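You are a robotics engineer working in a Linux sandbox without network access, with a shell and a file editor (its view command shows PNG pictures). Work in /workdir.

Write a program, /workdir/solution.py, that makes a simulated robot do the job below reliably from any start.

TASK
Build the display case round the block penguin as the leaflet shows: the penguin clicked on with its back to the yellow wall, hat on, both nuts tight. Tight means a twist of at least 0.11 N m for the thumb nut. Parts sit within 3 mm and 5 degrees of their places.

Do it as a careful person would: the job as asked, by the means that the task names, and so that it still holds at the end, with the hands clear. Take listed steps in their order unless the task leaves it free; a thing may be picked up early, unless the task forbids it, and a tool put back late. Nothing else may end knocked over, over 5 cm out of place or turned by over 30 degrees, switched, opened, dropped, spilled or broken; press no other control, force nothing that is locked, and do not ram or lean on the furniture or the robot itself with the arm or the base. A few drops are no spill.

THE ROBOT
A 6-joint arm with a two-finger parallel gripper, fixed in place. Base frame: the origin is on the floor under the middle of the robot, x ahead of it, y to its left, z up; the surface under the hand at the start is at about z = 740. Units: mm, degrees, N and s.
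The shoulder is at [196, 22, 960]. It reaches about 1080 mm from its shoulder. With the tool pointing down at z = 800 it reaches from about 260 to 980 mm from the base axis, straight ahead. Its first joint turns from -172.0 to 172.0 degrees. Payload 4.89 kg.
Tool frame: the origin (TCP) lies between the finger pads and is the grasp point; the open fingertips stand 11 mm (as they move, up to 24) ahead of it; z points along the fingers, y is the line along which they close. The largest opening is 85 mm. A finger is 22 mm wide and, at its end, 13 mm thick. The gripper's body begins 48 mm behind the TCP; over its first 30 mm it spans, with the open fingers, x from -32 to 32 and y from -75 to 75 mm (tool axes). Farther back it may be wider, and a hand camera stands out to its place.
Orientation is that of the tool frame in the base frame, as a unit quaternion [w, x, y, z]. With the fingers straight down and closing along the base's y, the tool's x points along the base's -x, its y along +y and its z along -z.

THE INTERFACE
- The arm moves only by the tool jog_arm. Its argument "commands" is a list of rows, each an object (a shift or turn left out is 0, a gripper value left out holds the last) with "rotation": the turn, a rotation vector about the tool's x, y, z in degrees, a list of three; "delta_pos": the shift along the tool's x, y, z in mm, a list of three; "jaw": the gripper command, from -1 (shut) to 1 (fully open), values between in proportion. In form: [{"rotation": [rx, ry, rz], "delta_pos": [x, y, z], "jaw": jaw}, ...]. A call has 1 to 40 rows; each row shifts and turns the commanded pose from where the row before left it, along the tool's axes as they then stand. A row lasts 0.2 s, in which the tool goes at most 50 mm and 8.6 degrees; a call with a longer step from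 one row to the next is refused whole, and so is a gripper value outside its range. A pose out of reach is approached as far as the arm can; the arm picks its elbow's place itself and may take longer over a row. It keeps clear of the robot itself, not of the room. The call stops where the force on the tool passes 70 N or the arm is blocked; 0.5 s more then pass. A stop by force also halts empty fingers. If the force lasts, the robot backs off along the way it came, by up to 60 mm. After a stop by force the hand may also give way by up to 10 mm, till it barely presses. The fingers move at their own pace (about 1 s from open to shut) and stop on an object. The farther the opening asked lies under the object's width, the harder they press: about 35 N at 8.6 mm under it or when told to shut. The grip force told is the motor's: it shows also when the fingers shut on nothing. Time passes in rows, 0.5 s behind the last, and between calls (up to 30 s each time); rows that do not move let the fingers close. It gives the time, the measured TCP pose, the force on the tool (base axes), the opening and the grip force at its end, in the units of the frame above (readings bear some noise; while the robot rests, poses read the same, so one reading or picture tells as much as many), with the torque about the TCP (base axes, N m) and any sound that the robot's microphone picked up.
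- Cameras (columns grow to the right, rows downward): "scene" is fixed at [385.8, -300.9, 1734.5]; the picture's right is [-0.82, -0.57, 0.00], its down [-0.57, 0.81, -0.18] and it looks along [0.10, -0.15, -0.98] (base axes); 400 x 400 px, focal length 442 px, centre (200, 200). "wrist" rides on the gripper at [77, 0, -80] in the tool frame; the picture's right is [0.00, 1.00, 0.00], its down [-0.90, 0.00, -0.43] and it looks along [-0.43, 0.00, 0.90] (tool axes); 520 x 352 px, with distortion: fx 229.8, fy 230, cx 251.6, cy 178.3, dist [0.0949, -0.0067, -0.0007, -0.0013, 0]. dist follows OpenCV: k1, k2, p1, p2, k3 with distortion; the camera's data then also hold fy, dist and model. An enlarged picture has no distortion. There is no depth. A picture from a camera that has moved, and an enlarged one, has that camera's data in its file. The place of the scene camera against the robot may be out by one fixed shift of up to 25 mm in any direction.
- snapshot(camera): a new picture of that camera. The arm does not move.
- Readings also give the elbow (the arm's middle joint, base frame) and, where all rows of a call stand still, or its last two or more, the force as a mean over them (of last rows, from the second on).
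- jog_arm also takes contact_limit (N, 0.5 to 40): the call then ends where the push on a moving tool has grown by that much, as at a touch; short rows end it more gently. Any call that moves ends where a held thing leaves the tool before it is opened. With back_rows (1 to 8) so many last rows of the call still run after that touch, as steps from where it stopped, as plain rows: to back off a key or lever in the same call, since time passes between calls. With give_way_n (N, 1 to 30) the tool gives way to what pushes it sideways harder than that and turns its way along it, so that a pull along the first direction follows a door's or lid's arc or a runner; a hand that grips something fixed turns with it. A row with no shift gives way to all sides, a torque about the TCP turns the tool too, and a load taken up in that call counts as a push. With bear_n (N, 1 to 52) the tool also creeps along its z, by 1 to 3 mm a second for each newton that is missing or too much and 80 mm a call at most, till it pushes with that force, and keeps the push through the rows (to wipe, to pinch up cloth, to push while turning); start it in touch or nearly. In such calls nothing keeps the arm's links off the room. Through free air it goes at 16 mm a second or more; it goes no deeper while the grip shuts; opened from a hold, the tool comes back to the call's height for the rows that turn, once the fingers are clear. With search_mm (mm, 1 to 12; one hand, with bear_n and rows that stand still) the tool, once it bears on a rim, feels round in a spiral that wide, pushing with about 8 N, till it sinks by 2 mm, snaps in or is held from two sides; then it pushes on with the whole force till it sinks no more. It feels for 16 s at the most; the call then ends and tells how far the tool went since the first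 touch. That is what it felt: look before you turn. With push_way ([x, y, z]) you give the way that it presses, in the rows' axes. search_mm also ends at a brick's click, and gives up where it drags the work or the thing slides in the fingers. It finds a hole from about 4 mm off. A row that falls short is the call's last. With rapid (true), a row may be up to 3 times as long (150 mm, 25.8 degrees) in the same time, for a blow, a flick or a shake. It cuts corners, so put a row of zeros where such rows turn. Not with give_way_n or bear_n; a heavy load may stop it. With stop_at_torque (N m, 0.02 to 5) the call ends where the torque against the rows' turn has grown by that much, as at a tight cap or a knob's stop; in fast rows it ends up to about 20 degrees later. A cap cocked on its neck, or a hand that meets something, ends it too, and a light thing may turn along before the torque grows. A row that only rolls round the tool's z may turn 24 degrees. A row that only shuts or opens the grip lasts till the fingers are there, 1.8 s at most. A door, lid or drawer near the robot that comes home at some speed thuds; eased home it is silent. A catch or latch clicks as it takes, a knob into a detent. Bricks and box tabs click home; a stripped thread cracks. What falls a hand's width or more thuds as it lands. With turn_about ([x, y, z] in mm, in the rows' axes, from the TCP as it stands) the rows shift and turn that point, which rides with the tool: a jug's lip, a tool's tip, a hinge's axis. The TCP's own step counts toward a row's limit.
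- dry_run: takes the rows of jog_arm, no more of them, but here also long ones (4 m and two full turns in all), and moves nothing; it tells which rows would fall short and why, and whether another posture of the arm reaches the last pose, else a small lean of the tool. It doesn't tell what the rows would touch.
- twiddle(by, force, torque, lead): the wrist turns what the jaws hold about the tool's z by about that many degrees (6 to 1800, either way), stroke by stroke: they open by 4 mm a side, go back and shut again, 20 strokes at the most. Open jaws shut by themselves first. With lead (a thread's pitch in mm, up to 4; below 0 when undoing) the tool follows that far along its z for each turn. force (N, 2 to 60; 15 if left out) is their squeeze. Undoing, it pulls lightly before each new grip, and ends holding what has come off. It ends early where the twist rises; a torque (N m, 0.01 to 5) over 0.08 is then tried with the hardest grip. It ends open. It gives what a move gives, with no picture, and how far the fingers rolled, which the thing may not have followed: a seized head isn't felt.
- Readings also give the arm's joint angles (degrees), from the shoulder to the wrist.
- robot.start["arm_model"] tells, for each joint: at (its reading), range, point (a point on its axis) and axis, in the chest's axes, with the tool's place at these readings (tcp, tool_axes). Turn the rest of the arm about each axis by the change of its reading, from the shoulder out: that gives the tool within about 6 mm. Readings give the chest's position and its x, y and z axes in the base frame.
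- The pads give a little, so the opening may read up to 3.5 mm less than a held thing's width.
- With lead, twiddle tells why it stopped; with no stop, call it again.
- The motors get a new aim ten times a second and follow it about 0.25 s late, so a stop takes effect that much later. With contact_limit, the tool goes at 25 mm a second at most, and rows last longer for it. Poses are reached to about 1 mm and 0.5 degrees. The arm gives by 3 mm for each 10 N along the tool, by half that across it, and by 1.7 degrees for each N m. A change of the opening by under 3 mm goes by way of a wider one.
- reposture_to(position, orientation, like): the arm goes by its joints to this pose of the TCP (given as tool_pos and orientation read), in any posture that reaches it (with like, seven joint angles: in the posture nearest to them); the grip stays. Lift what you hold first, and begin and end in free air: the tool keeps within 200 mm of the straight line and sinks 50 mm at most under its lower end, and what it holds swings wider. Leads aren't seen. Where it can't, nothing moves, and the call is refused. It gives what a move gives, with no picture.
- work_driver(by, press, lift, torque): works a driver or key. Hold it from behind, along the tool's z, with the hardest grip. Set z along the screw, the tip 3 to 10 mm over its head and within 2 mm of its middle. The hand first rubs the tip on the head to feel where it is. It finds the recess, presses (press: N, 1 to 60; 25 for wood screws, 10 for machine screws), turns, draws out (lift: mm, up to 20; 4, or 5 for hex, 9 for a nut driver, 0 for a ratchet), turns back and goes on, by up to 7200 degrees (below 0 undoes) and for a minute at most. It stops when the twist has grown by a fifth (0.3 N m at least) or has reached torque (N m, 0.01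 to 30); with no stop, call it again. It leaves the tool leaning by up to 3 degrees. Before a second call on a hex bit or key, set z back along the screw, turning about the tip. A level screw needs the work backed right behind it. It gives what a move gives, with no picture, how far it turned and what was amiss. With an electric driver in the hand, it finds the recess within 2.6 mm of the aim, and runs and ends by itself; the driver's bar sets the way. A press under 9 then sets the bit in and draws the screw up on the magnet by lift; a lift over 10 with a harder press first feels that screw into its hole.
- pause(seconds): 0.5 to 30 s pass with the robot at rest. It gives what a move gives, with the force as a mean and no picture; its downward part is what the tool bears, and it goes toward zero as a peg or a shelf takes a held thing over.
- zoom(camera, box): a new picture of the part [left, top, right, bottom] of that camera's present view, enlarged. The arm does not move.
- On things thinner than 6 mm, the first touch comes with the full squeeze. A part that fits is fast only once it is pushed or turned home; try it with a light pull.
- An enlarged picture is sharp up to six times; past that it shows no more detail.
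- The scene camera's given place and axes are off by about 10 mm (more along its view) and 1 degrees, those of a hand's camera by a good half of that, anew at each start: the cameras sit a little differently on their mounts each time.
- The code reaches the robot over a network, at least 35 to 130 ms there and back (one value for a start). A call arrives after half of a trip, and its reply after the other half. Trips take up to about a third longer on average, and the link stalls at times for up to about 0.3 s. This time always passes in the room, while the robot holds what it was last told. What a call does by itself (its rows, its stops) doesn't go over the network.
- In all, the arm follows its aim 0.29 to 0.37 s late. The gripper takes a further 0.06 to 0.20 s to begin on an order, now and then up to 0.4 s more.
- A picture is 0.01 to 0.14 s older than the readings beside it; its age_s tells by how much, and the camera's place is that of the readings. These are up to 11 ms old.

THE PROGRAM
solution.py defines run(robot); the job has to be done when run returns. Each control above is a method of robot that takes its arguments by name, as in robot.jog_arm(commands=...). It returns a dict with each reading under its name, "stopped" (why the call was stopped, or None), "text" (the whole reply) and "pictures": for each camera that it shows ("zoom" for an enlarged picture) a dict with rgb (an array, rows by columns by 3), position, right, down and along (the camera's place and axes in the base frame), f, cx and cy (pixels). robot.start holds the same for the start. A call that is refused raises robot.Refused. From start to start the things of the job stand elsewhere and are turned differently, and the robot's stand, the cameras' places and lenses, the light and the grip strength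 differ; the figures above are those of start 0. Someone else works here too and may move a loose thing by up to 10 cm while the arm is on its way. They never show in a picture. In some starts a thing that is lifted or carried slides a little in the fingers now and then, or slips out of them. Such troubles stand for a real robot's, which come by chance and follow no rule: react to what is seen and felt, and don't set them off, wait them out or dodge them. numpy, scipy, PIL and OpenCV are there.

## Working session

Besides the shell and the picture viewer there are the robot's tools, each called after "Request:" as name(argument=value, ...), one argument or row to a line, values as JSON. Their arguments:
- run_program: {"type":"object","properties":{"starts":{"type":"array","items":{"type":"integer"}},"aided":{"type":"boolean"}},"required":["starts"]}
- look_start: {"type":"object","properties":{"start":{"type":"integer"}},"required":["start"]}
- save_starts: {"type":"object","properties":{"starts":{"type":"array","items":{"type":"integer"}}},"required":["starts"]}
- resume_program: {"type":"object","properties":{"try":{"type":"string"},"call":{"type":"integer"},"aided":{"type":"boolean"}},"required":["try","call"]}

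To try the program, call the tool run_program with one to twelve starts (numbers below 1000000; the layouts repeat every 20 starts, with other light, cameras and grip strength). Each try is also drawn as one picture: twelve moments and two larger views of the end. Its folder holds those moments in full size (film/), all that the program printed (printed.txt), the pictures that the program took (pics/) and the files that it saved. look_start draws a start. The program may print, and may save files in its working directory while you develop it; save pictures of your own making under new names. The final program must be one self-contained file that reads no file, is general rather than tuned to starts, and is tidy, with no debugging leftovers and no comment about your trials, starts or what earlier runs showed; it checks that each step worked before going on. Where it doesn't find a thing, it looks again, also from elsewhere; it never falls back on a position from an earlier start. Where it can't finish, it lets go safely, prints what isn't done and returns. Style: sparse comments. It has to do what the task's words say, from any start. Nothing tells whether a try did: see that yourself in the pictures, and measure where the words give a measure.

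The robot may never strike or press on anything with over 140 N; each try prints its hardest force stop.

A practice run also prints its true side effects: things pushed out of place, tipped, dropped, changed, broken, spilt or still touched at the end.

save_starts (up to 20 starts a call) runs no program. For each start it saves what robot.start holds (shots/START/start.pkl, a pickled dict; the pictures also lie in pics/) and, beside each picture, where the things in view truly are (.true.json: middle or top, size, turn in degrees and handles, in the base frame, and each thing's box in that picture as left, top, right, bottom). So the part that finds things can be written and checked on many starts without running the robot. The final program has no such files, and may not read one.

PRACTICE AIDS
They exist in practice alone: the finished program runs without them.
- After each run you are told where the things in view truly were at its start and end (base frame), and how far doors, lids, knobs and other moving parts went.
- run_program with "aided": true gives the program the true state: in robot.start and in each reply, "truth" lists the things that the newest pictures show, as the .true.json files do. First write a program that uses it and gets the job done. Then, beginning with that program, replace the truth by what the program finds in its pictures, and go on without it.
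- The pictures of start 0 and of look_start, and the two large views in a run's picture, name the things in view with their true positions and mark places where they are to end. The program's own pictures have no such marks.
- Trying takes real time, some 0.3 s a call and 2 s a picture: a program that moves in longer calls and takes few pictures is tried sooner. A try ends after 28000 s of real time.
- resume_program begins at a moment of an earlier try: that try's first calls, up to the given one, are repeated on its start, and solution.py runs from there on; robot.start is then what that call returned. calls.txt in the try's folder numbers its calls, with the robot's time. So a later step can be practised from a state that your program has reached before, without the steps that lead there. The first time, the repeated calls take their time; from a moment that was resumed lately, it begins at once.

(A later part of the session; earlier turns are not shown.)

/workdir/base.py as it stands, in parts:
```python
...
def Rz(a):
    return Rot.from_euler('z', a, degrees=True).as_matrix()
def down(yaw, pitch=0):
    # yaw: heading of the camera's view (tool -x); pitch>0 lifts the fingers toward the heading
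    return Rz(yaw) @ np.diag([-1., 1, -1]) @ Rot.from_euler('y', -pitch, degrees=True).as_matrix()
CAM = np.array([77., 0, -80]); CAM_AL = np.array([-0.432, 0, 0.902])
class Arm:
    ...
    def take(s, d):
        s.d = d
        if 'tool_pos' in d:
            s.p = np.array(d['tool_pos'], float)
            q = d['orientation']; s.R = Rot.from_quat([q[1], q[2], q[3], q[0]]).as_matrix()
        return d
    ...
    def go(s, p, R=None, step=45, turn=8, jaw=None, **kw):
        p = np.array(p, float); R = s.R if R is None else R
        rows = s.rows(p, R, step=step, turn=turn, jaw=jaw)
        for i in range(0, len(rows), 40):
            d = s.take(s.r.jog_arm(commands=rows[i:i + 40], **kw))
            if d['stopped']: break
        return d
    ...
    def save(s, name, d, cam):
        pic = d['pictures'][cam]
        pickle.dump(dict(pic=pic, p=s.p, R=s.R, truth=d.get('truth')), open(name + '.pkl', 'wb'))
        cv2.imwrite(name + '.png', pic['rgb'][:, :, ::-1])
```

```bash
cd /workdir; ls -R runs/003_start0; cat runs/003_start0/calls.txt | cut -c1-300; cut -c1-400 runs/003_start0/printed.txt | head -60; python3 -c "
import cv2,glob,numpy as np
f=sorted(glob.glob('runs/003_start0/pics/*zoom*.png'));print(f)
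i=[cv2.imread(x) for x in f]
cv2.imwrite('v/a.png',cv2.resize(np.vstack([np.hstack(i[0:2]),np.hstack(i[2:4])]),None,fx=1.7,fy=1.7,interpolation=cv2.INTER_CUBIC))
"
```

```text
runs/003_start0:
calls.txt
film
film.png
leaf.pkl
leaf.png
pics
printed.txt
solution.py

runs/003_start0/film:
00_0s.png
01_0s.png
02_0s.png
03_0s.png
04_0s.png
05_0s.png
06_4s.png
07_4s.png
08_4s.png
09_4s.png
10_4s.png
11_4s.png

runs/003_start0/pics:
000_scene.json
000_scene.png
000_wrist.json
000_wrist.png
003_wrist.json
003_wrist.png
004_zoom.json
004_zoom.png
005_zoom.json
005_zoom.png
006_zoom.json
006_zoom.png
007_zoom.json
007_zoom.png
008_zoom.json
008_zoom.png
009_zoom.json
009_zoom.png
010_zoom.json
010_zoom.png
011_zoom.json
011_zoom.png
1 1.5 s jog_arm
2 3.7 s jog_arm
3 3.8 s snapshot
4 3.9 s zoom
5 3.9 s zoom
6 4.0 s zoom
7 4.0 s zoom
8 4.1 s zoom
9 4.1 s zoom
10 4.2 s zoom
11 4.2 s zoom
[{'name': 'case plinth', 'centre': [463.0, -407.0, 815.0], 'size': [124.0, 124.0, 135.0], 'yaw': 133.0, 'tilt': 0, 'foot_top_z': [748.0, 883.0]}, {'name': 'corner post', 'centre': [296.0, -499.0, 798.0], 'size': [18.0, 18.0, 100.0], 'yaw': -135.0, 'tilt': 0, 'foot_top_z': [748.0, 848.0]}, {'name': 'corner post', 'centre': [246.0, -548.0, 798.0], 'size': [18.0, 18.0, 100.0], 'yaw': -135.0, 'tilt': 
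t: 1.5
tool_pos: [258.3, -387.9, 1041.7]
orientation: [0.0, 0.0, 1.0, 0.0]
force: [0.2, -0.1, 0.3]
torque: [-0.04, 0.01, 0.02]
grip_width: 85.2
grip_force: 0.1
joint angles: [-80.8, -8.8, 0.0, 113.1, 104.2, 90.0, -80.8]
elbow: [59.1, 69.0, 1380.5]
joints allow a turn about the tool's z of: [250.0, -90.0]
chest position: [0.2, -0.1, 959.9]
chest axes: [[1.0, 0.0, 0.0], [0.0, 1.0, 0.0], [0.0, 0.0, 1.0]] ['stopped', 'text', 't', 'tool_pos', 'orientation', 'force', 'torque', 'grip_width', 'grip_force', 'joint angles', 'elbow', "joints allow a turn about the tool's z of", 'chest position', 'chest axes', 'truth', 'pictures'] []
t: 3.7
tool_pos: [568.5, -500.9, 1052.1]
orientation: [0.237, 0.37, 0.893, -0.097]
force: [0.3, 0.2, -1.2]
torque: [0.01, 0.0, -0.01]
grip_width: 85.2
grip_force: 0.0
joint angles: [-57.5, 17.7, 0.0, 94.9, 141.7, 83.8, -10.9]
elbow: [135.9, -102.6, 1363.9]
joints allow a turn about the tool's z of: [180.0, -160.0]
chest position: [0.2, -0.1, 959.9]
chest axes: [[1.0, 0.0001, 0.0], [-0.0001, 1.0, 0.0], [0.0, 0.0, 1.0]]
taken
2.78 times; it has an f, cx and cy of its own {'position': array([ 492.6, -425.4, 1082. ]), 'right': array([0.7069, 0.7073, 0.0021]), 'down': array([ 0.4003, -0.4025,  0.8233]), 'along': array([ 0.5832, -0.5812, -0.5676]), 'f': 638.8, 'cx': 412.9, 'cy': 320.6, 'age_s': 0.14} (353, 520, 3)
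2.78 times; it has an f, cx and cy of its own {'position': array([ 492.5, -425.4, 1082. ]), 'right': array([0.7068, 0.7074, 0.0021]), 'down': array([ 0.4   , -0.4021,  0.8236]), 'along': array([ 0.5835, -0.5813, -0.5672]), 'f': 638.8, 'cx': 61.5, 'cy': 320.6, 'age_s': 0.124} (353, 520, 3)
2.77 times; it has an f, cx and cy of its own {'position': array([ 492.1, -425.4, 1082.1]), 'right': array([0.7066, 0.7076, 0.0027]), 'down': array([ 0.3995, -0.4021,  0.8239]), 'along': array([ 0.5841, -0.5811, -0.5667]), 'f': 635.4, 'cx': 411.9, 'cy': 50.5, 'age_s': 0.127} (353, 520, 3)
2.77 times; it has an f, cx and cy of its own {'position': array([ 492.1, -425.5, 1082.1]), 'right': array([0.7065, 0.7077, 0.0027]), 'down': array([ 0.3993, -0.4019,  0.824 ]), 'along': array([ 0.5843, -0.5812, -0.5665]), 'f': 635.4, 'cx': 62.7, 'cy': 50.5, 'age_s': 0.111} (353, 520, 3)
3.64 times; it has an f, cx and cy of its own {'position': array([ 385.8, -300.9, 1734.5]), 'right': array([-0.8186, -0.5743,  0.    ]), 'down': array([-0.5652,  0.8057, -0.1773]), 'along': array([ 0.1018, -0.1451, -0.9842]), 'f': 1607.0, 'cx': 581.8, 'cy': 727.3, 'age_s': 0.117} (400, 400, 3)
3.64 times; it has an f, cx and cy of its own {'position': array([ 385.8, -300.9, 1734.5]), 'right': array([-0.8186, -0.5743,  0.    ]), 'down': array([-0.5652,  0.8057, -0.1773]), 'along': array([ 0.1018, -0.1451, -0.9842]), 'f': 1607.0, 'cx': 218.2, 'cy': 727.3, 'age_s': 0.11} (400, 400, 3)
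3.64 times; it has an f, cx and cy of its own {'position': array([ 385.8, -300.9, 1734.5]), 'right': array([-0.8186, -0.5743,  0.    ]), 'down': array([-0.5652,  0.8057, -0.1773]), 'along': array([ 0.1018, -0.1451, -0.9842]), 'f': 1607.0, 'cx': 581.8, 'cy': 581.8, 'age_s': 0.127} (400, 400, 3)
3.64 times; it has an f, cx and cy of its own {'position': array([ 385.8, -300.9, 1734.5]), 'right': array([-0.8186, -0.5743,  0.    ]), 'down': array([-0.5652,  0.8057, -0.1773]), 'along': array([ 0.1018, -0.1451, -0.9842]), 'f': 1607.0, 'cx': 218.2, 'cy': 581.8, 'age_s': 0.121} (400, 400, 3)
['runs/003_start0/pics/004_zoom.png', 'runs/003_start0/pics/005_zoom.png', 'runs/003_start0/pics/006_zoom.png', 'runs/003_start0/pics/007_zoom.png', 'runs/003_start0/pics/008_zoom.png', 'runs/003_start0/pics/009_zoom.png', 'runs/003_start0/pics/010_zoom.png', 'runs/003_start0/pics/011_zoom.png']
```

View /workdir/v/a.png

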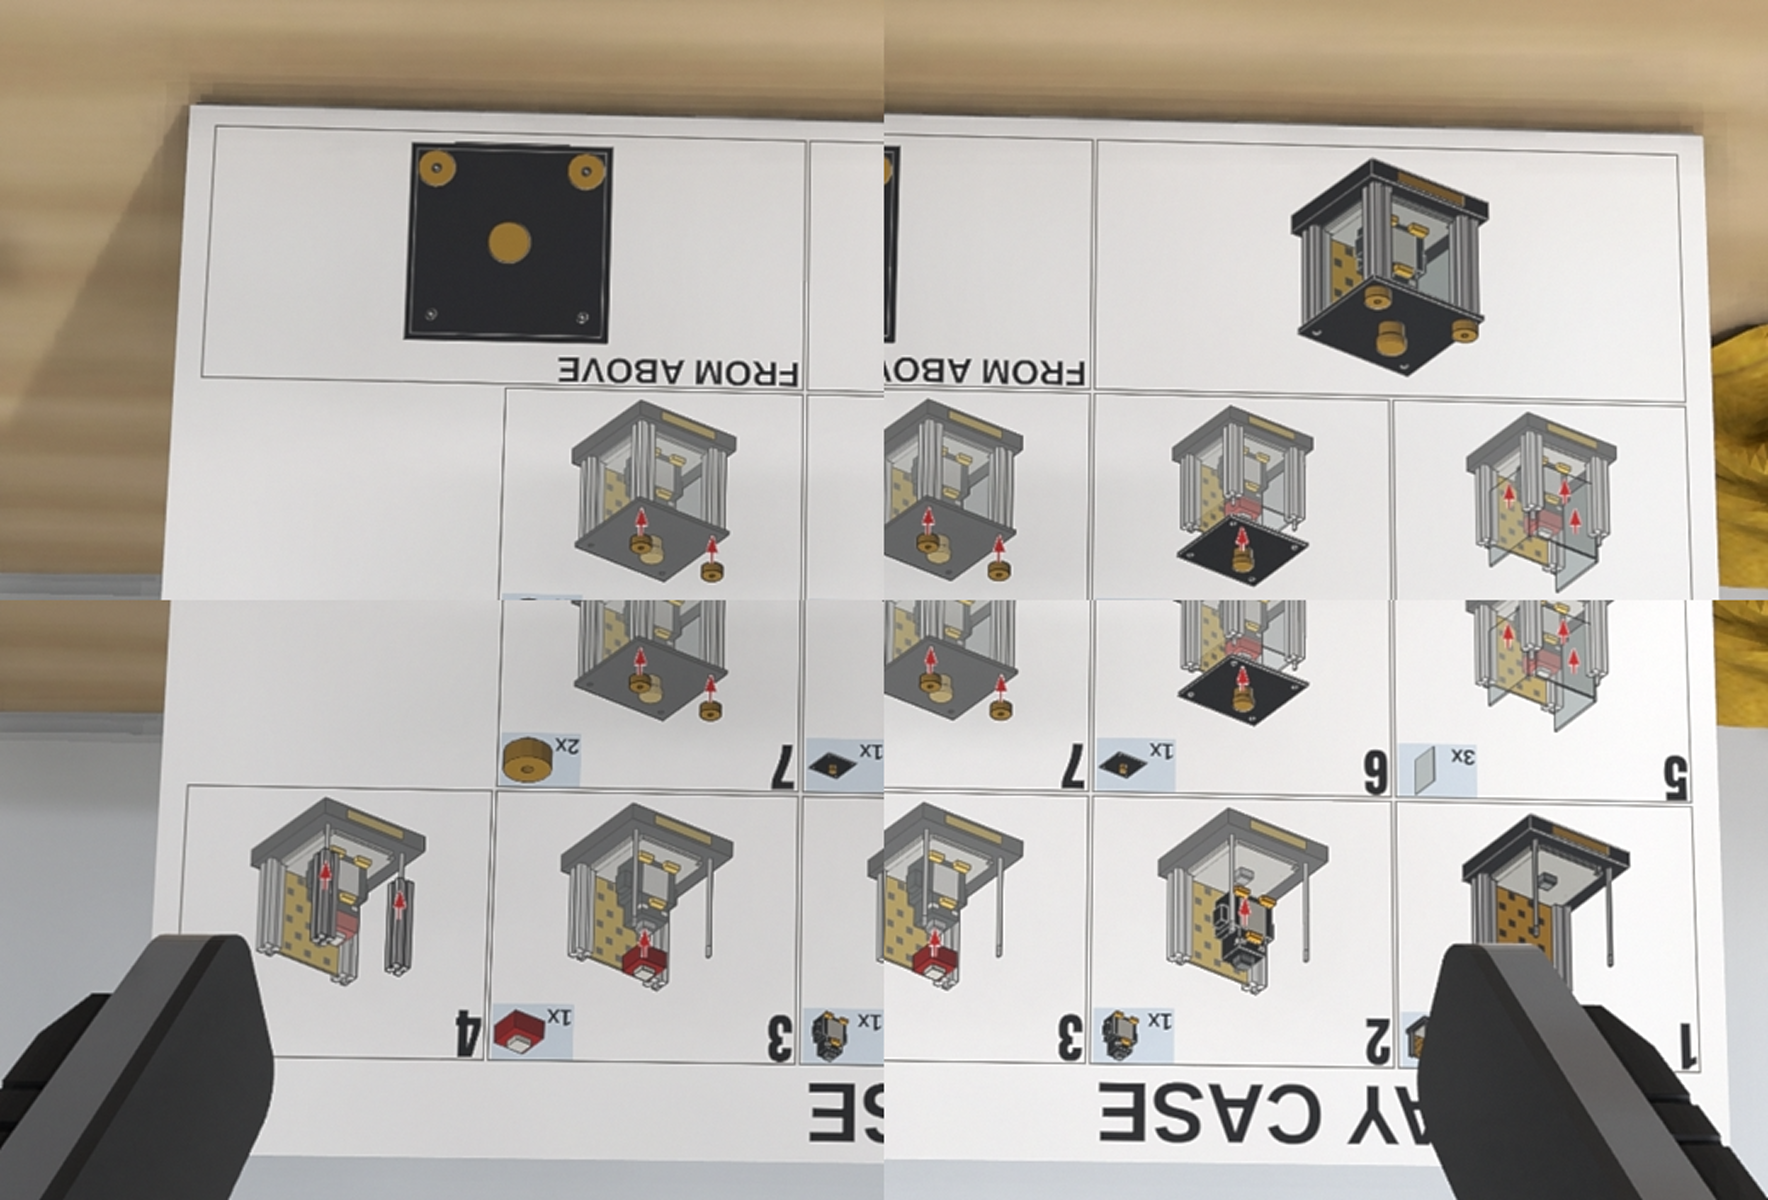

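View /workdir/runs/003_start0/film.png

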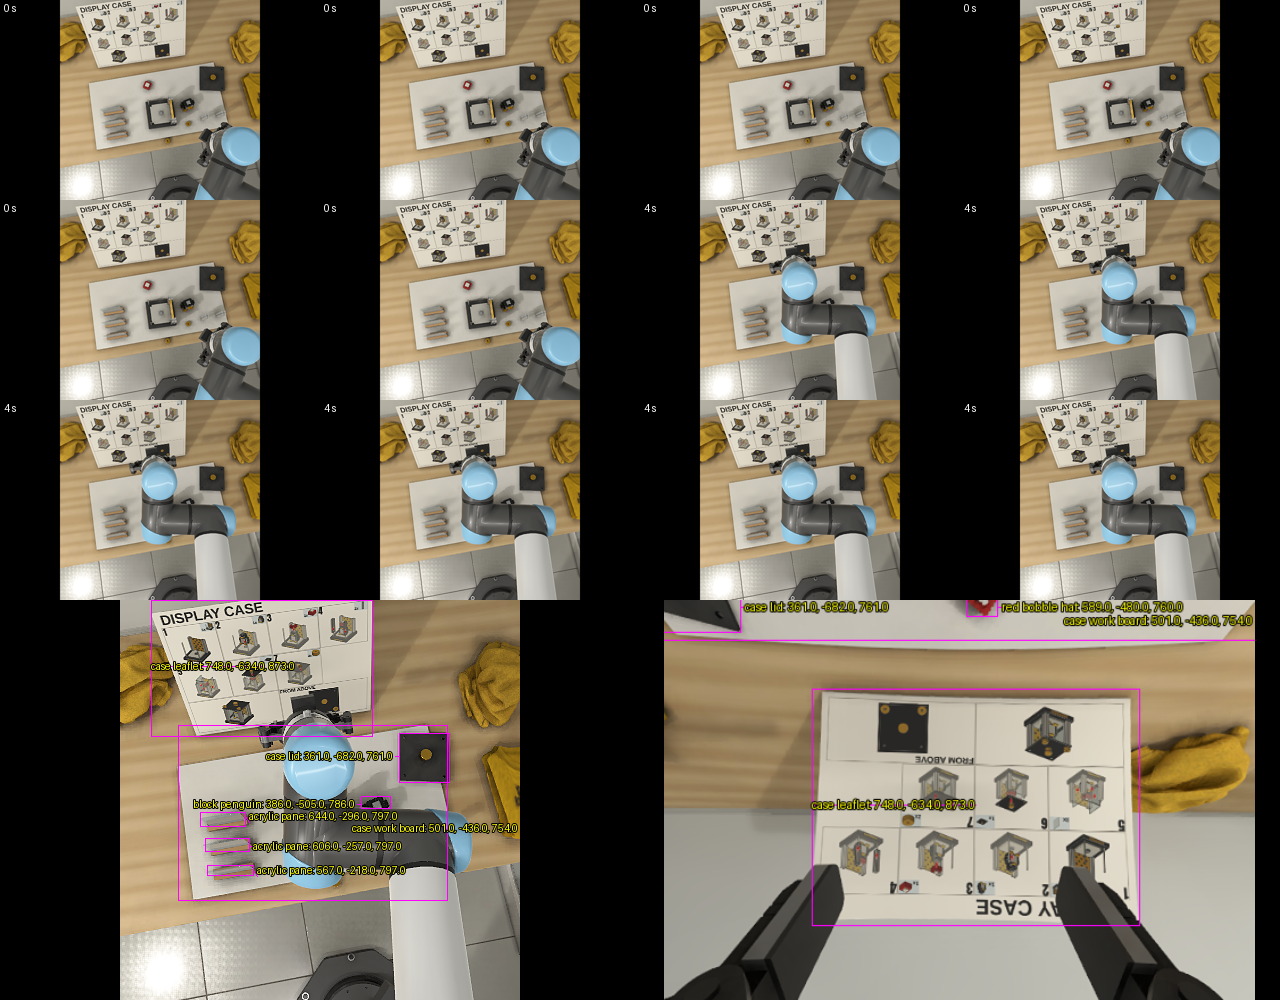

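```bash
cd /workdir; cat >> base.py <<'E'
    def zoom(s, name, tgt, half):
        c = s.p + s.R @ CAM
        v = s.R.T @ (np.array(tgt, float) - c)
        x, y, z = v[1], v @ [-0.902, 0, -0.432], v @ CAM_AL
        u, w = 251.6 + 230 * x / z, 178.3 + 230 * y / z
        h = 230 * half / z
        box = [max(0, u - h * 1.477), max(0, w - h), min(520, u + h * 1.477), min(352, w + h)]
        d = s.r.zoom(camera='wrist', box=[int(b) for b in box]); s.save(name, d, 'zoom')
    def look(s, name, tgt, dist, yaw, pitch, half, safe=960):
        R = down(yaw, pitch)
        p = np.array(tgt) - R @ (CAM_AL * dist + CAM)
        if s.p[2] < safe: s.go([s.p[0], s.p[1], safe])
        ya = np.degrees(np.arctan2(-s.R[1, 0], -s.R[0, 0]))
        s.go([p[0], p[1], max(p[2], safe)], R)
        d = s.go(p, R)
        s.take(s.r.jog_arm(commands=[{}] * 3))
        print(name, d['stopped'], s.p - p, s.d['joint angles'])
        s.zoom(name, tgt, half)
def mont(names, cols, out):
    pass
E
cat > e2.py <<'E'
def run(robot):
    a = Arm(robot)
    P = np.array([463,-407,748.]); Rp = Rz(133)
    for i,y in enumerate([43-180, -47, 43]):
        a.look(f'pl{i}', P+[0,0,60], 260, y, 0, 110)
    a.look('pltop', P+[0,0,20], 240, -47, -25.6, 75)
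    a.zoom('plstud', P+[0,0,20], 30)
    for i,(x,y) in enumerate([(48,48),(-48,48),(48,-48),(-48,-48)]):
        t = P + Rp@[x,y,120]
        a.look(f'plc{i}', t, 140, -47, -25.6, 25)
    a.look('posttop', [296,-499,848], 140, -45, -25.6, 25)
    a.look('postside', [296,-499,800], 180, -45, 10, 70)
    a.look('pane0', [567,-218,800], 200, -45, 10, 70)
    a.look('pane1', [606,-257,800], 200, -135, 0, 80)
    a.look('lid', [361,-682,760], 200, -45, 0, 80)
    a.look('hat', [589,-480,760], 150, -45, 0, 30)
    a.look('nut', [337,-440,755], 220, -45, 0, 25)
    for i,y in enumerate([-33, -123, -190,-100,-20, 57]):
        a.look(f'pe{i}', [386,-505,786], 240, y, 0, 50)
E
cat base.py e2.py > solution.py
cat > m.py <<'E'
import sys,cv2,numpy as np,glob
out,cols,sc=sys.argv[1],int(sys.argv[2]),float(sys.argv[3])
ims=[cv2.imread(f) for f in sys.argv[4:]]
H=max(i.shape[0] for i in ims);W=max(i.shape[1] for i in ims)
r=[]
for f,i in zip(sys.argv[4:],ims):
    c=np.zeros((H,W,3),np.uint8);c[:i.shape[0],:i.shape[1]]=i
    c=cv2.resize(c,None,fx=sc,fy=sc,interpolation=cv2.INTER_CUBIC if sc>1 else cv2.INTER_AREA)
    cv2.putText(c,'/'.join(f.split('/')[-2:])[-28:-4],(3,12),0,0.45,(255,0,255),1);r.append(c)
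while len(r)%cols: r.append(r[0]*0)
cv2.imwrite(out,np.vstack([np.hstack(r[i:i+cols]) for i in range(0,len(r),cols)]))
E
```

```text
(no output)
```

Request:
run_program(
  starts=[0],
  aided=true,
)

```text
start 0: the program ran to its end; ended at 122 s after 102 calls; force stops 0; side effects: none; picture: runs/004_start0/film.png
truly, at the start (base frame, mm): case plinth middle [463.0, -407.0, 815.0], turned 133.0 degrees; corner post middle [296.0, -499.0, 798.0], turned -135.0 degrees; corner post middle [246.0, -548.0, 798.0], turned -135.0 degrees; acrylic pane middle [567.0, -218.0, 797.0], turned -135.0 degrees; acrylic pane middle [606.0, -257.0, 797.0], turned -135.0 degrees; acrylic pane middle [644.0, -296.0, 797.0], turned -135.0 degrees; case lid middle [361.0, -682.0, 761.0], turned -147.0 degrees; block penguin middle [386.0, -505.0, 786.0], turned -123.0 degrees; red bobble hat middle [589.0, -480.0, 760.0], turned 12.0 degrees; thumb nut middle [370.0, -326.0, 747.0], turned 141.0 degrees; thumb nut middle [337.0, -440.0, 755.0], turned -36.0 degrees; case work board middle [501.0, -436.0, 754.0], turned -135.0 degrees
truly, at the end (base frame, mm): case plinth middle [463.0, -407.0, 815.0], turned 133.0 degrees; corner post middle [296.0, -499.0, 798.0], turned -135.0 degrees; corner post middle [246.0, -548.0, 798.0], turned -135.0 degrees; acrylic pane middle [567.0, -218.0, 797.0], turned -135.0 degrees; acrylic pane middle [606.0, -257.0, 797.0], turned -135.0 degrees; acrylic pane middle [644.0, -296.0, 797.0], turned -135.0 degrees; case lid middle [361.0, -682.0, 761.0], turned -147.0 degrees; block penguin middle [386.0, -505.0, 786.0], turned -123.0 degrees; red bobble hat middle [589.0, -480.0, 760.0], turned 12.0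 degrees; thumb nut middle [370.0, -326.0, 747.0], turned 141.0 degrees; thumb nut middle [337.0, -440.0, 755.0], turned -36.0 degrees; case work board middle [501.0, -436.0, 754.0], turned -135.0 degrees; folded yellow t-shirt middle [117.0, -760.0, 771.0], turned -134.0 degrees; folded yellow t-shirt middle [127.0, -764.0, 750.0], turned -136.0 degrees; case leaflet middle [748.0, -634.0, 873.0], turned -136.0 degrees; crumpled yellow t-shirt middle [319.0, -938.0, 773.0]
pl0 None [-0.23141274  0.21181792  0.38      ] [-55.3, 14.2, 0.0, 101.0, 115.2, 90.0, 81.6]
pl1 None [ 0.38818208 -0.23141274 -0.12      ] [-59.4, 9.6, 0.0, 106.7, 116.1, 90.4, -12.2]
pl2 None [-0.56858726  0.28818208 -0.02      ] [-62.4, 13.9, 0.0, 101.4, 115.3, 90.0, -105.5]
pltop None [ 0.5913205  -0.66831707  0.48984902] [-56.5, 35.3, 0.0, 76.0, 85.9, 93.9, -8.7]
plc0 None [-0.05757143  0.6516786  -0.29875275] [-61.2, 29.1, 0.0, 86.4, 90.4, 96.4, -13.2]
plc1 None [-0.129414   -0.33836604  0.50124725] [-59.5, 41.7, 0.0, 65.1, 81.9, 95.4, -11.2]
plc2 None [ 0.13247321 -0.02016396  0.10124725] [-52.9, 29.4, 0.0, 85.7, 89.6, 92.7, -5.2]
plc3 None [ 0.56063064 -1.71020861 -0.89875275] [-52.2, 42.2, 0.0, 64.3, 81.1, 92.4, -4.5]
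posttop None [-0.97463382  0.37463382 -0.09875275] [-72.1, 32.8, 0.0, 84.1, 93.7, 101.4, -24.8]
postside None [-0.75795964 -0.54204036 -1.67679392] [-82.6, 13.2, 0.0, 120.3, 141.4, 84.0, -37.1]
pane0 None [-1.12628062  0.42628062  0.35759447] [-36.2, 10.4, 0.0, 121.1, 141.2, 91.5, 8.6]
pane1 None [-0.54680374 -1.04680374  0.2       ] [-37.2, 22.4, 0.0, 100.0, 122.2, 90.1, 98.2]
lid None [ 0.24680374 -1.24680374  0.4       ] [-76.8, 40.7, 0.0, 76.4, 117.1, 90.2, -31.7]
hat None [-1.62670273 -0.17329727 -0.2       ] [-53.0, 42.4, 0.0, 81.2, 123.6, 90.0, -7.8]
nut None [-0.54379367  0.84379367  1.66      ] [-73.6, 12.1, 0.0, 119.0, 131.0, 90.3, -29.0]
pe0 None [-0.12426925  0.26903055  1.02      ] [-71.7, 16.9, 0.0, 104.0, 121.0, 89.9, -38.8]
pe1 None [-0.33096945 -0.87573075  0.72      ] [-67.9, 18.7, 0.0, 101.6, 120.6, 90.2, 54.8]
pe2 None [ 0.62532915 -0.86706662  0.22      ] [-67.8, 22.3, 0.0, 96.6, 119.2, 89.9, 122.5]
pe3 None [-0.13293338 -0.27467085  0.12      ] [-68.6, 17.9, 0.0, 102.6, 120.1, 90.2, 31.5]
pe4 None [ 0.47099912  0.07490258 -0.18      ] [-72.2, 17.5, 0.0, 103.4, 120.8, 89.7, -52.0]
pe5 None [-0.56903055 -1.22426925  0.92      ] [-72.1, 21.4, 0.0, 97.7, 119.5, 90.2, -129.0]
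```

```bash
cd /workdir; R=runs/004_start0; python3 m.py v/a.png 3 1.25 $R/{pl0,pl1,pl2,pltop,plstud,plc0,plc1,plc2,plc3}.png;  python3 m.py v/b.png 3 1.25 $R/{posttop,postside,pane0,pane1,lid,hat,nut,pe0,pe1,pe2,pe3,pe5}.png
```

```text
(no output)
```

View /workdir/v/a.png

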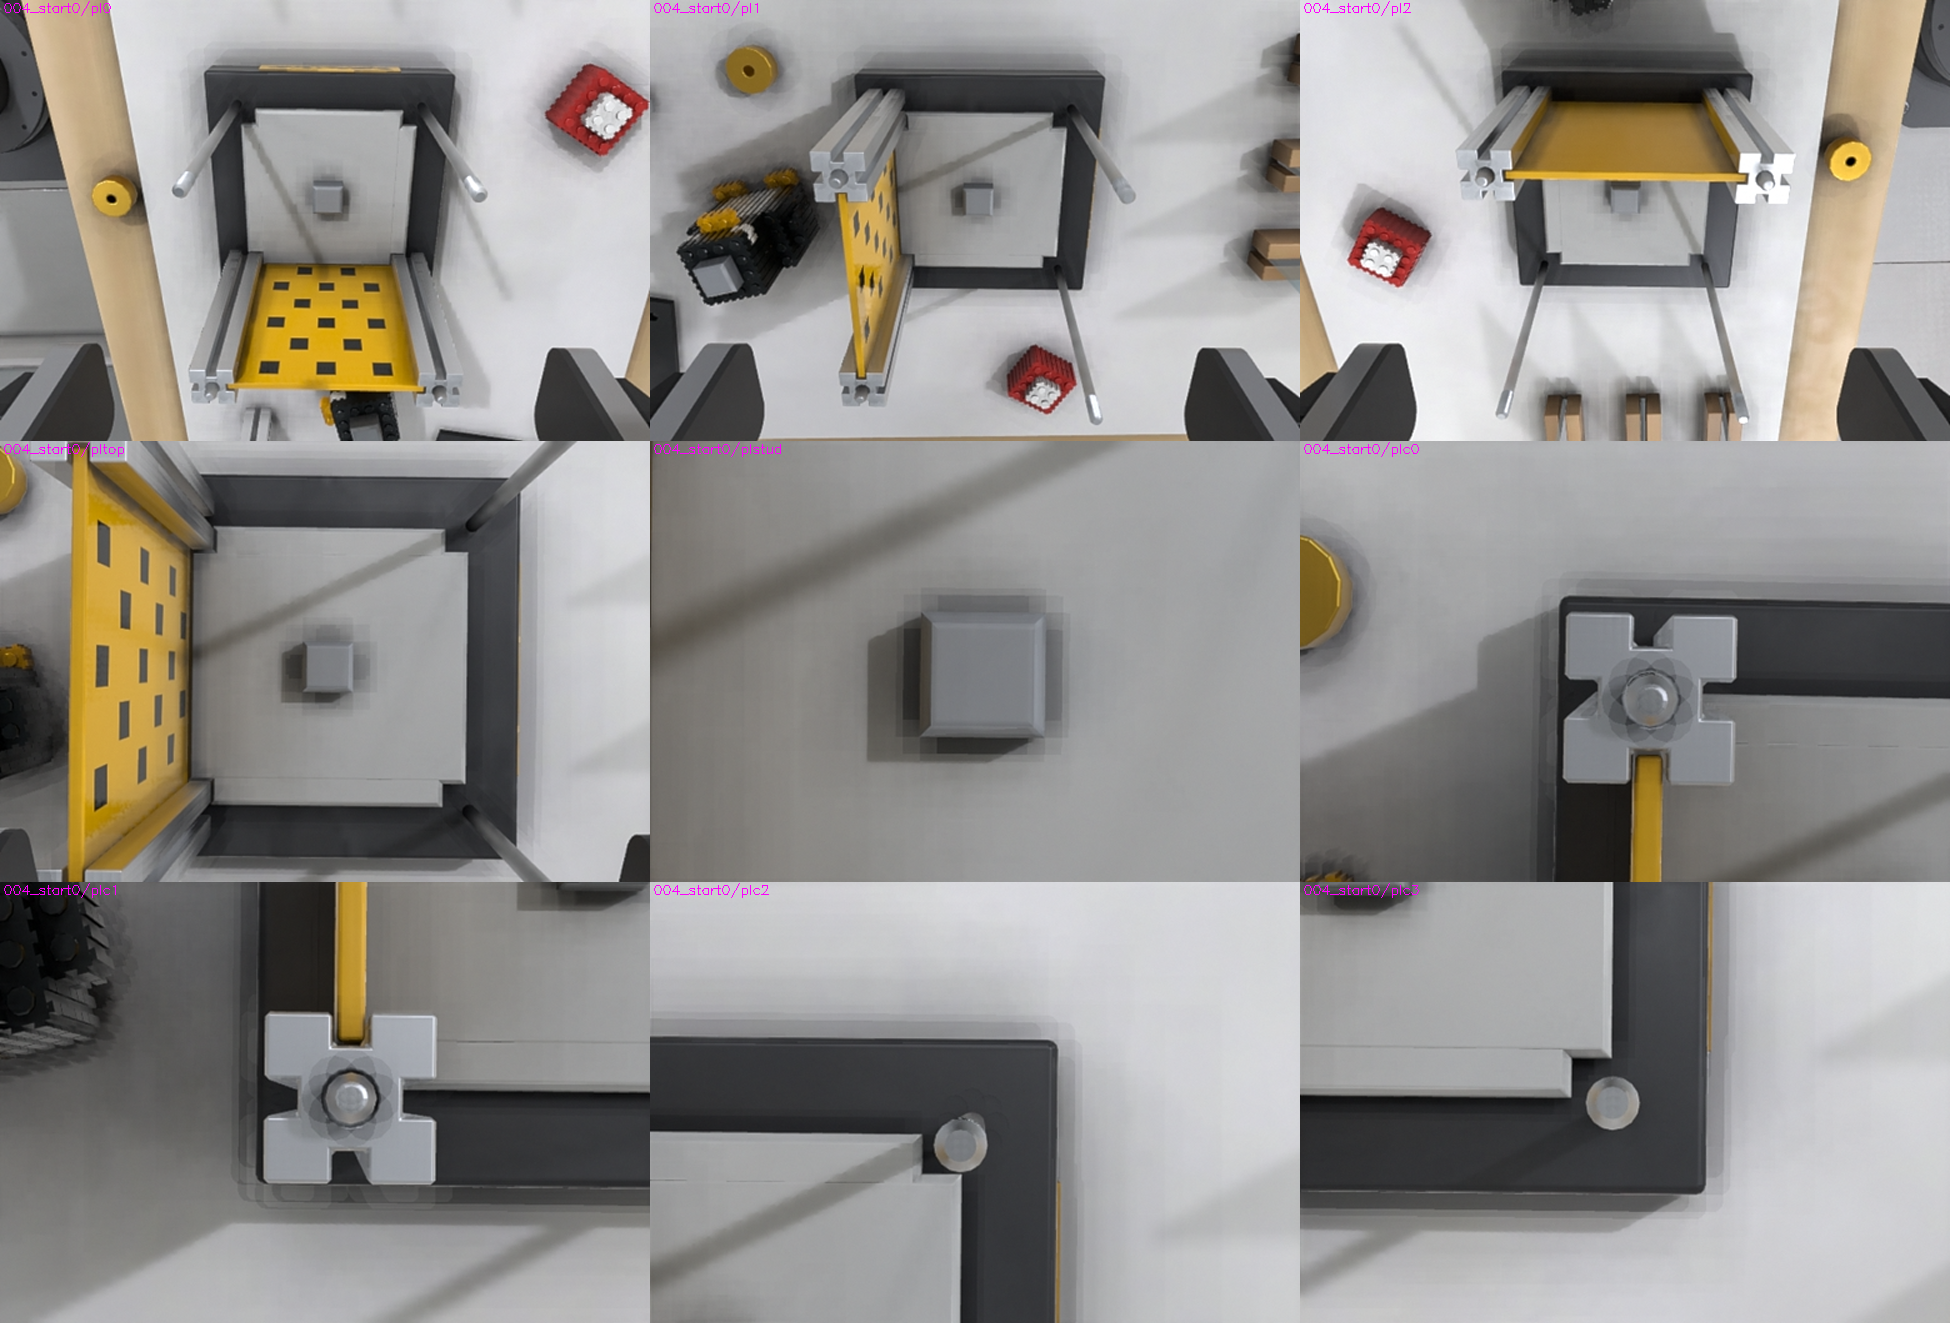

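View /workdir/v/b.png

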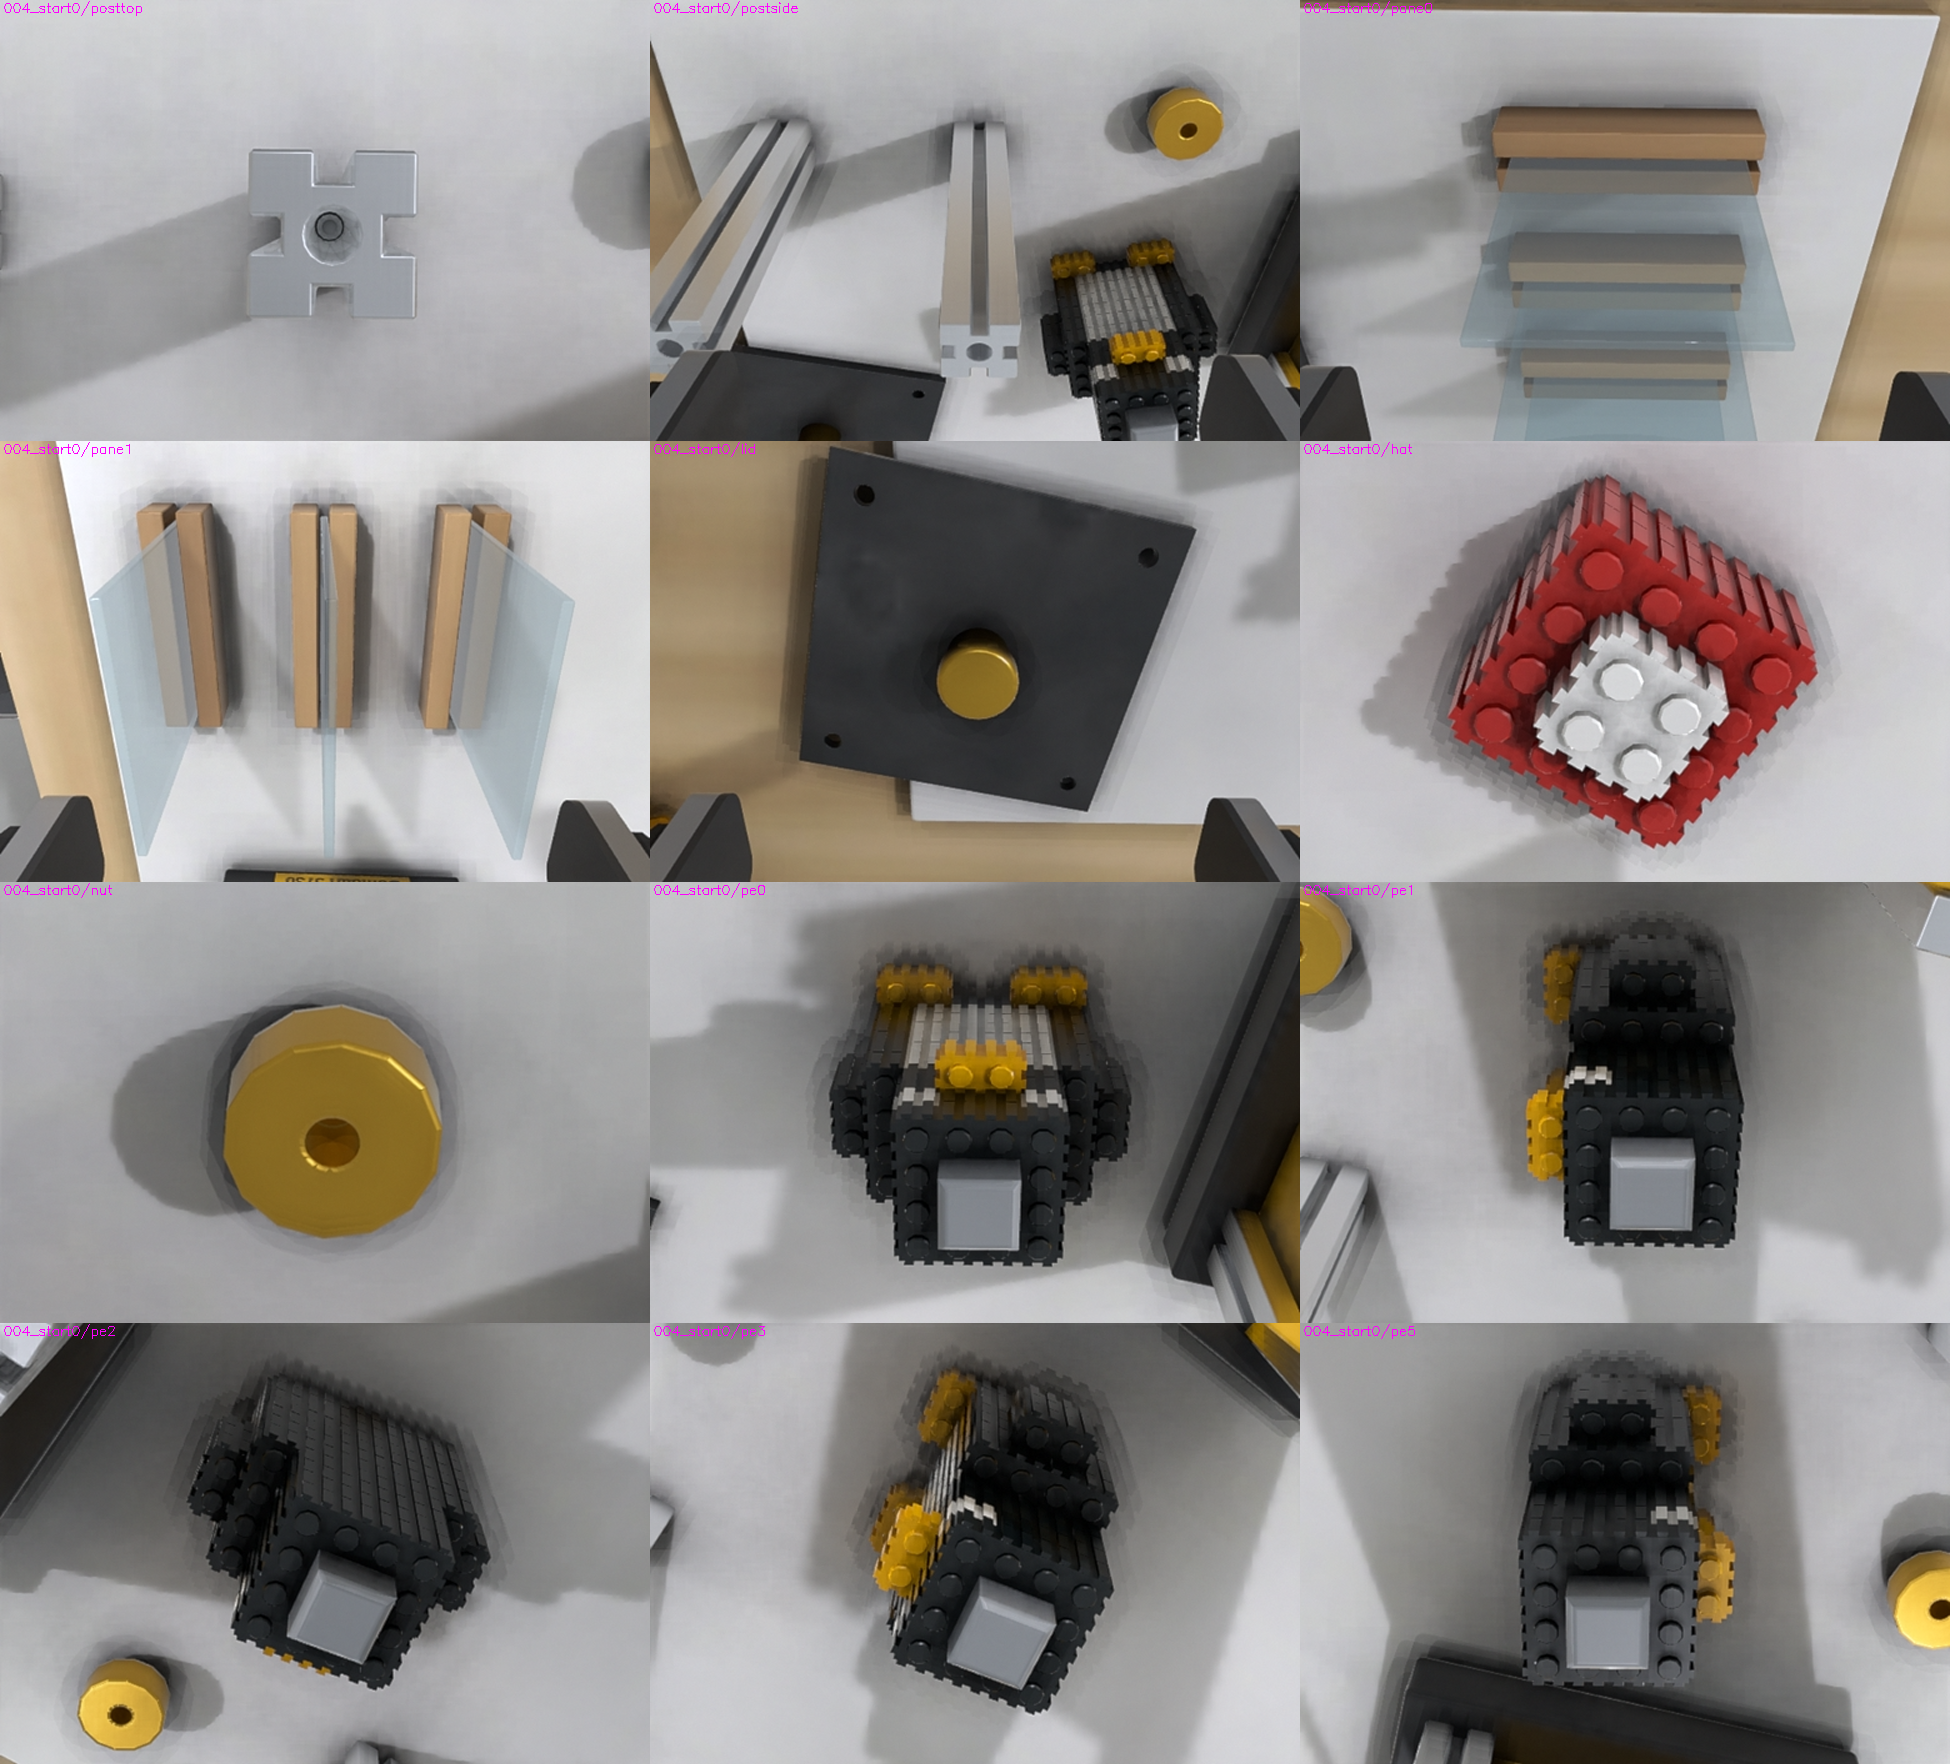

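```bash
cd /workdir; cat > e3.py <<'E'
def run(robot):
    a = Arm(robot)
    sc = robot.start['pictures']['scene']
    def sz(name, half):
        v = a.p + a.R @ [20,0,-60] - sc['position']
        z = v @ sc['along']; u = 200 + sc['f'] * (v @ sc['right']) / z; w = 200 + sc['f'] * (v @ sc['down']) / z; h = sc['f'] * half / z
        d = robot.zoom(camera='scene', box=[int(x) for x in (max(0,u-h), max(0,w-h), min(400,u+h), min(400,w+h))]); a.save(name, d, 'zoom')
    a.go([400,-350,1150], down(-45))
    R = down(-45, 90)
    d = a.go([520,-440,1150], R); print(d['text'])
    for j in (1, 0.5, 0, -0.25, -0.5, -0.8, -1):
        d = a.take(robot.jog_arm(commands=[dict(jaw=j)]*3)); print(j, d['grip_width'], d['grip_force'], d['t'])
        if j in (1,0,-0.5,-1): sz(f'g{j}', 110)
        d = robot.snapshot(camera='wrist'); a.save(f'w{j}', d, 'wrist')
    R2 = R @ Rz(90)
    d = a.go(a.p, R2); print(d['text'])
    sz('s-1', 130)
    d = a.take(robot.jog_arm(commands=[dict(jaw=1)]*3))
    sz('s1', 130)
    a.go(a.p, R); a.go([400,-350,1000], down(-45))
    for i in range(6):
        d = a.take(robot.jog_arm(commands=[dict(delta_pos=[0.3,0,0])])); print(d['t'], d['tool_pos'], d['orientation'], d['force'])
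    for i in range(6):
        d = a.take(robot.jog_arm(commands=[dict(delta_pos=[0,0,0])])); print(d['t'], d['tool_pos'], d['orientation'], d['force'])
    d = a.take(robot.jog_arm(commands=[dict(delta_pos=[40,0,0])]*2)); print(d['t'], d['tool_pos'], d['orientation'], d['force'])
    for i in range(4):
        d = a.take(robot.pause(seconds=0.5)); print(d['t'], d['tool_pos'], d['orientation'], d['force'])
    d = a.take(robot.jog_arm(commands=[dict(delta_pos=[-40,0,0])]*2)); print(d['t'], d['tool_pos'], d['orientation'], d['force'])
    for i in range(4):
        d = a.take(robot.jog_arm(commands=[{}])); print(d['t'], d['tool_pos'], d['orientation'], d['force'])
    d = a.take(robot.jog_arm(commands=[dict(delta_pos=[40,0,0])]*2+[{}]*3)); print(d['t'], d['tool_pos'], d['orientation'], d['force'])
    d = a.take(robot.jog_arm(commands=[dict(delta_pos=[-40,0,0])]*2+[{}]*3)); print(d['t'], d['tool_pos'], d['orientation'], d['force'])
    print(d['text'])
    print(robot.dry_run(commands=[dict(delta_pos=[-600,0,0]), dict(rotation=[0,0,200])]))
E
cat base.py e3.py > solution.py
```

```text
(no output)
```

Request:
run_program(
  starts=[0],
)

```text
start 0: the program ran to its end; ended at 52 s after 51 calls; force stops 0; side effects: none; picture: runs/005_start0/film.png
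truly, at the start (base frame, mm): case plinth middle [463.0, -407.0, 815.0], turned 133.0 degrees; corner post middle [296.0, -499.0, 798.0], turned -135.0 degrees; corner post middle [246.0, -548.0, 798.0], turned -135.0 degrees; acrylic pane middle [567.0, -218.0, 797.0], turned -135.0 degrees; acrylic pane middle [606.0, -257.0, 797.0], turned -135.0 degrees; acrylic pane middle [644.0, -296.0, 797.0], turned -135.0 degrees; case lid middle [361.0, -682.0, 761.0], turned -147.0 degrees; block penguin middle [386.0, -505.0, 786.0], turned -123.0 degrees; red bobble hat middle [589.0, -480.0, 760.0], turned 12.0 degrees; thumb nut middle [370.0, -326.0, 747.0], turned 141.0 degrees; thumb nut middle [337.0, -440.0, 755.0], turned -36.0 degrees; case work board middle [501.0, -436.0, 754.0], turned -135.0 degrees
truly, at the end (base frame, mm): case plinth middle [463.0, -407.0, 815.0], turned 133.0 degrees; corner post middle [296.0, -499.0, 798.0], turned -135.0 degrees; corner post middle [246.0, -548.0, 798.0], turned -135.0 degrees; acrylic pane middle [567.0, -218.0, 797.0], turned -135.0 degrees; acrylic pane middle [606.0, -257.0, 797.0], turned -135.0 degrees; acrylic pane middle [644.0, -296.0, 797.0], turned -135.0 degrees; case lid middle [361.0, -682.0, 761.0], turned -147.0 degrees; block penguin middle [386.0, -505.0, 786.0], turned -123.0 degrees; red bobble hat middle [589.0, -480.0, 760.0], turned 12.0 degrees; thumb nut middle [370.0, -326.0, 747.0], turned 141.0 degrees; thumb nut middle [337.0, -440.0, 755.0], turned -36.0 degrees; case work board middle [501.0, -436.0, 754.0], turned -135.0 degrees
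00.5, -348.7, 999.5] [0.0, 0.386, 0.923, -0.003] [0.2, -0.2, 0.1]
31.1 [400.5, -348.7, 999.5] [0.0, 0.386, 0.923, -0.003] [0.2, 0.2, 0.2]
32.0 [399.5, -348.3, 999.2] [0.0, 0.386, 0.923, -0.003] [0.3, -0.3, -0.3]
32.9 [399.5, -348.2, 999.2] [0.0, 0.386, 0.923, -0.003] [0.4, -0.1, 0.8]
33.7 [399.5, -348.2, 999.2] [0.0, 0.386, 0.923, -0.003] [-0.6, 0.7, -0.6]
34.6 [399.5, -348.2, 999.2] [0.0, 0.386, 0.923, -0.003] [0.0, -0.8, 0.2]
35.4 [399.5, -348.2, 999.2] [0.0, 0.386, 0.923, -0.003] [1.0, -0.3, -0.4]
36.3 [399.5, -348.2, 999.2] [0.0, 0.386, 0.923, -0.003] [0.4, 0.5, -0.1]
37.1 [399.5, -348.2, 999.2] [0.0, 0.386, 0.923, -0.003] [0.1, -0.3, 0.0]
38.0 [399.5, -348.2, 999.2] [0.0, 0.386, 0.923, -0.003] [0.1, -0.5, -0.5]
38.8 [399.5, -348.2, 999.2] [0.0, 0.386, 0.923, -0.003] [0.1, 0.3, -0.5]
39.9 [342.8, -290.4, 999.0] [0.003, 0.386, 0.923, -0.003] [-1.1, -0.3, 0.3]
40.9 [343.0, -290.7, 998.9] [0.0, 0.386, 0.923, -0.003] [0.5, -0.8, 0.1]
42.0 [343.0, -290.7, 998.9] [0.0, 0.386, 0.923, -0.003] [1.0, 0.0, 0.1]
43.0 [343.0, -290.7, 998.9] [0.0, 0.386, 0.923, -0.003] [-0.2, 0.3, 0.2]
44.1 [343.0, -290.7, 998.9] [0.0, 0.386, 0.923, -0.003] [-0.2, 0.4, 0.0]
45.1 [399.9, -348.4, 999.4] [-0.002, 0.386, 0.923, -0.002] [-0.5, 0.6, 0.6]
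46.0 [399.7, -348.5, 999.1] [0.0, 0.386, 0.923, -0.003] [0.0, 0.8, -0.6]
46.8 [399.7, -348.4, 999.2] [0.0, 0.386, 0.923, -0.003] [0.1, -0.6, 0.4]
47.7 [399.7, -348.4, 999.1] [0.0, 0.386, 0.923, -0.003] [0.2, 1.1, 0.0]
48.5 [399.7, -348.4, 999.1] [0.0, 0.386, 0.923, -0.003] [-0.2, -0.2, -0.2]
50.2 [343.2, -291.8, 1000.0] [0.0, 0.386, 0.923, -0.003] [0.5, 0.4, 0.0]
51.8 [399.7, -348.8, 1000.2] [0.0, 0.386, 0.923, -0.003] [1.0, 1.2, 0.1]
t: 51.8
tool_pos: [399.7, -348.8, 1000.2]
orientation: [0.0, 0.386, 0.923, -0.003]
force: [1.0, 1.2, 0.1]
mean force: [0.82, -0.63, 0.31]
torque: [0.02, 0.03, -0.04]
grip_width: 85.3
grip_force: 0.1
joint angles: [-61.6, 0.3, 0.0, 111.1, 111.6, 90.2, -16.2]
elbow: [65.1, 2.6, 1383.5]
joints allow a turn about the tool's z of: [190.0, -150.0]
chest position: [0.2, -0.1, 959.9]
chest axes: [[1.0, 0.0, 0.0], [0.0, 1.0, 0.0], [0.0, 0.0, 1.0]]
{'stopped': None, 'text': 'would fall short: row 1, 2 (row 1: joint 3 at its end (1 is at the shoulder); short by 208.0 mm and 0.0 degrees; no clear posture reaches the last pose from here)', 'would fall short': 'row 1, 2 (row 1: joint 3 at its end (1 is at the shoulder); short by 208.0 mm and 0.0 degrees; no clear posture reaches the last pose from here)', 'pictures': {}}
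```

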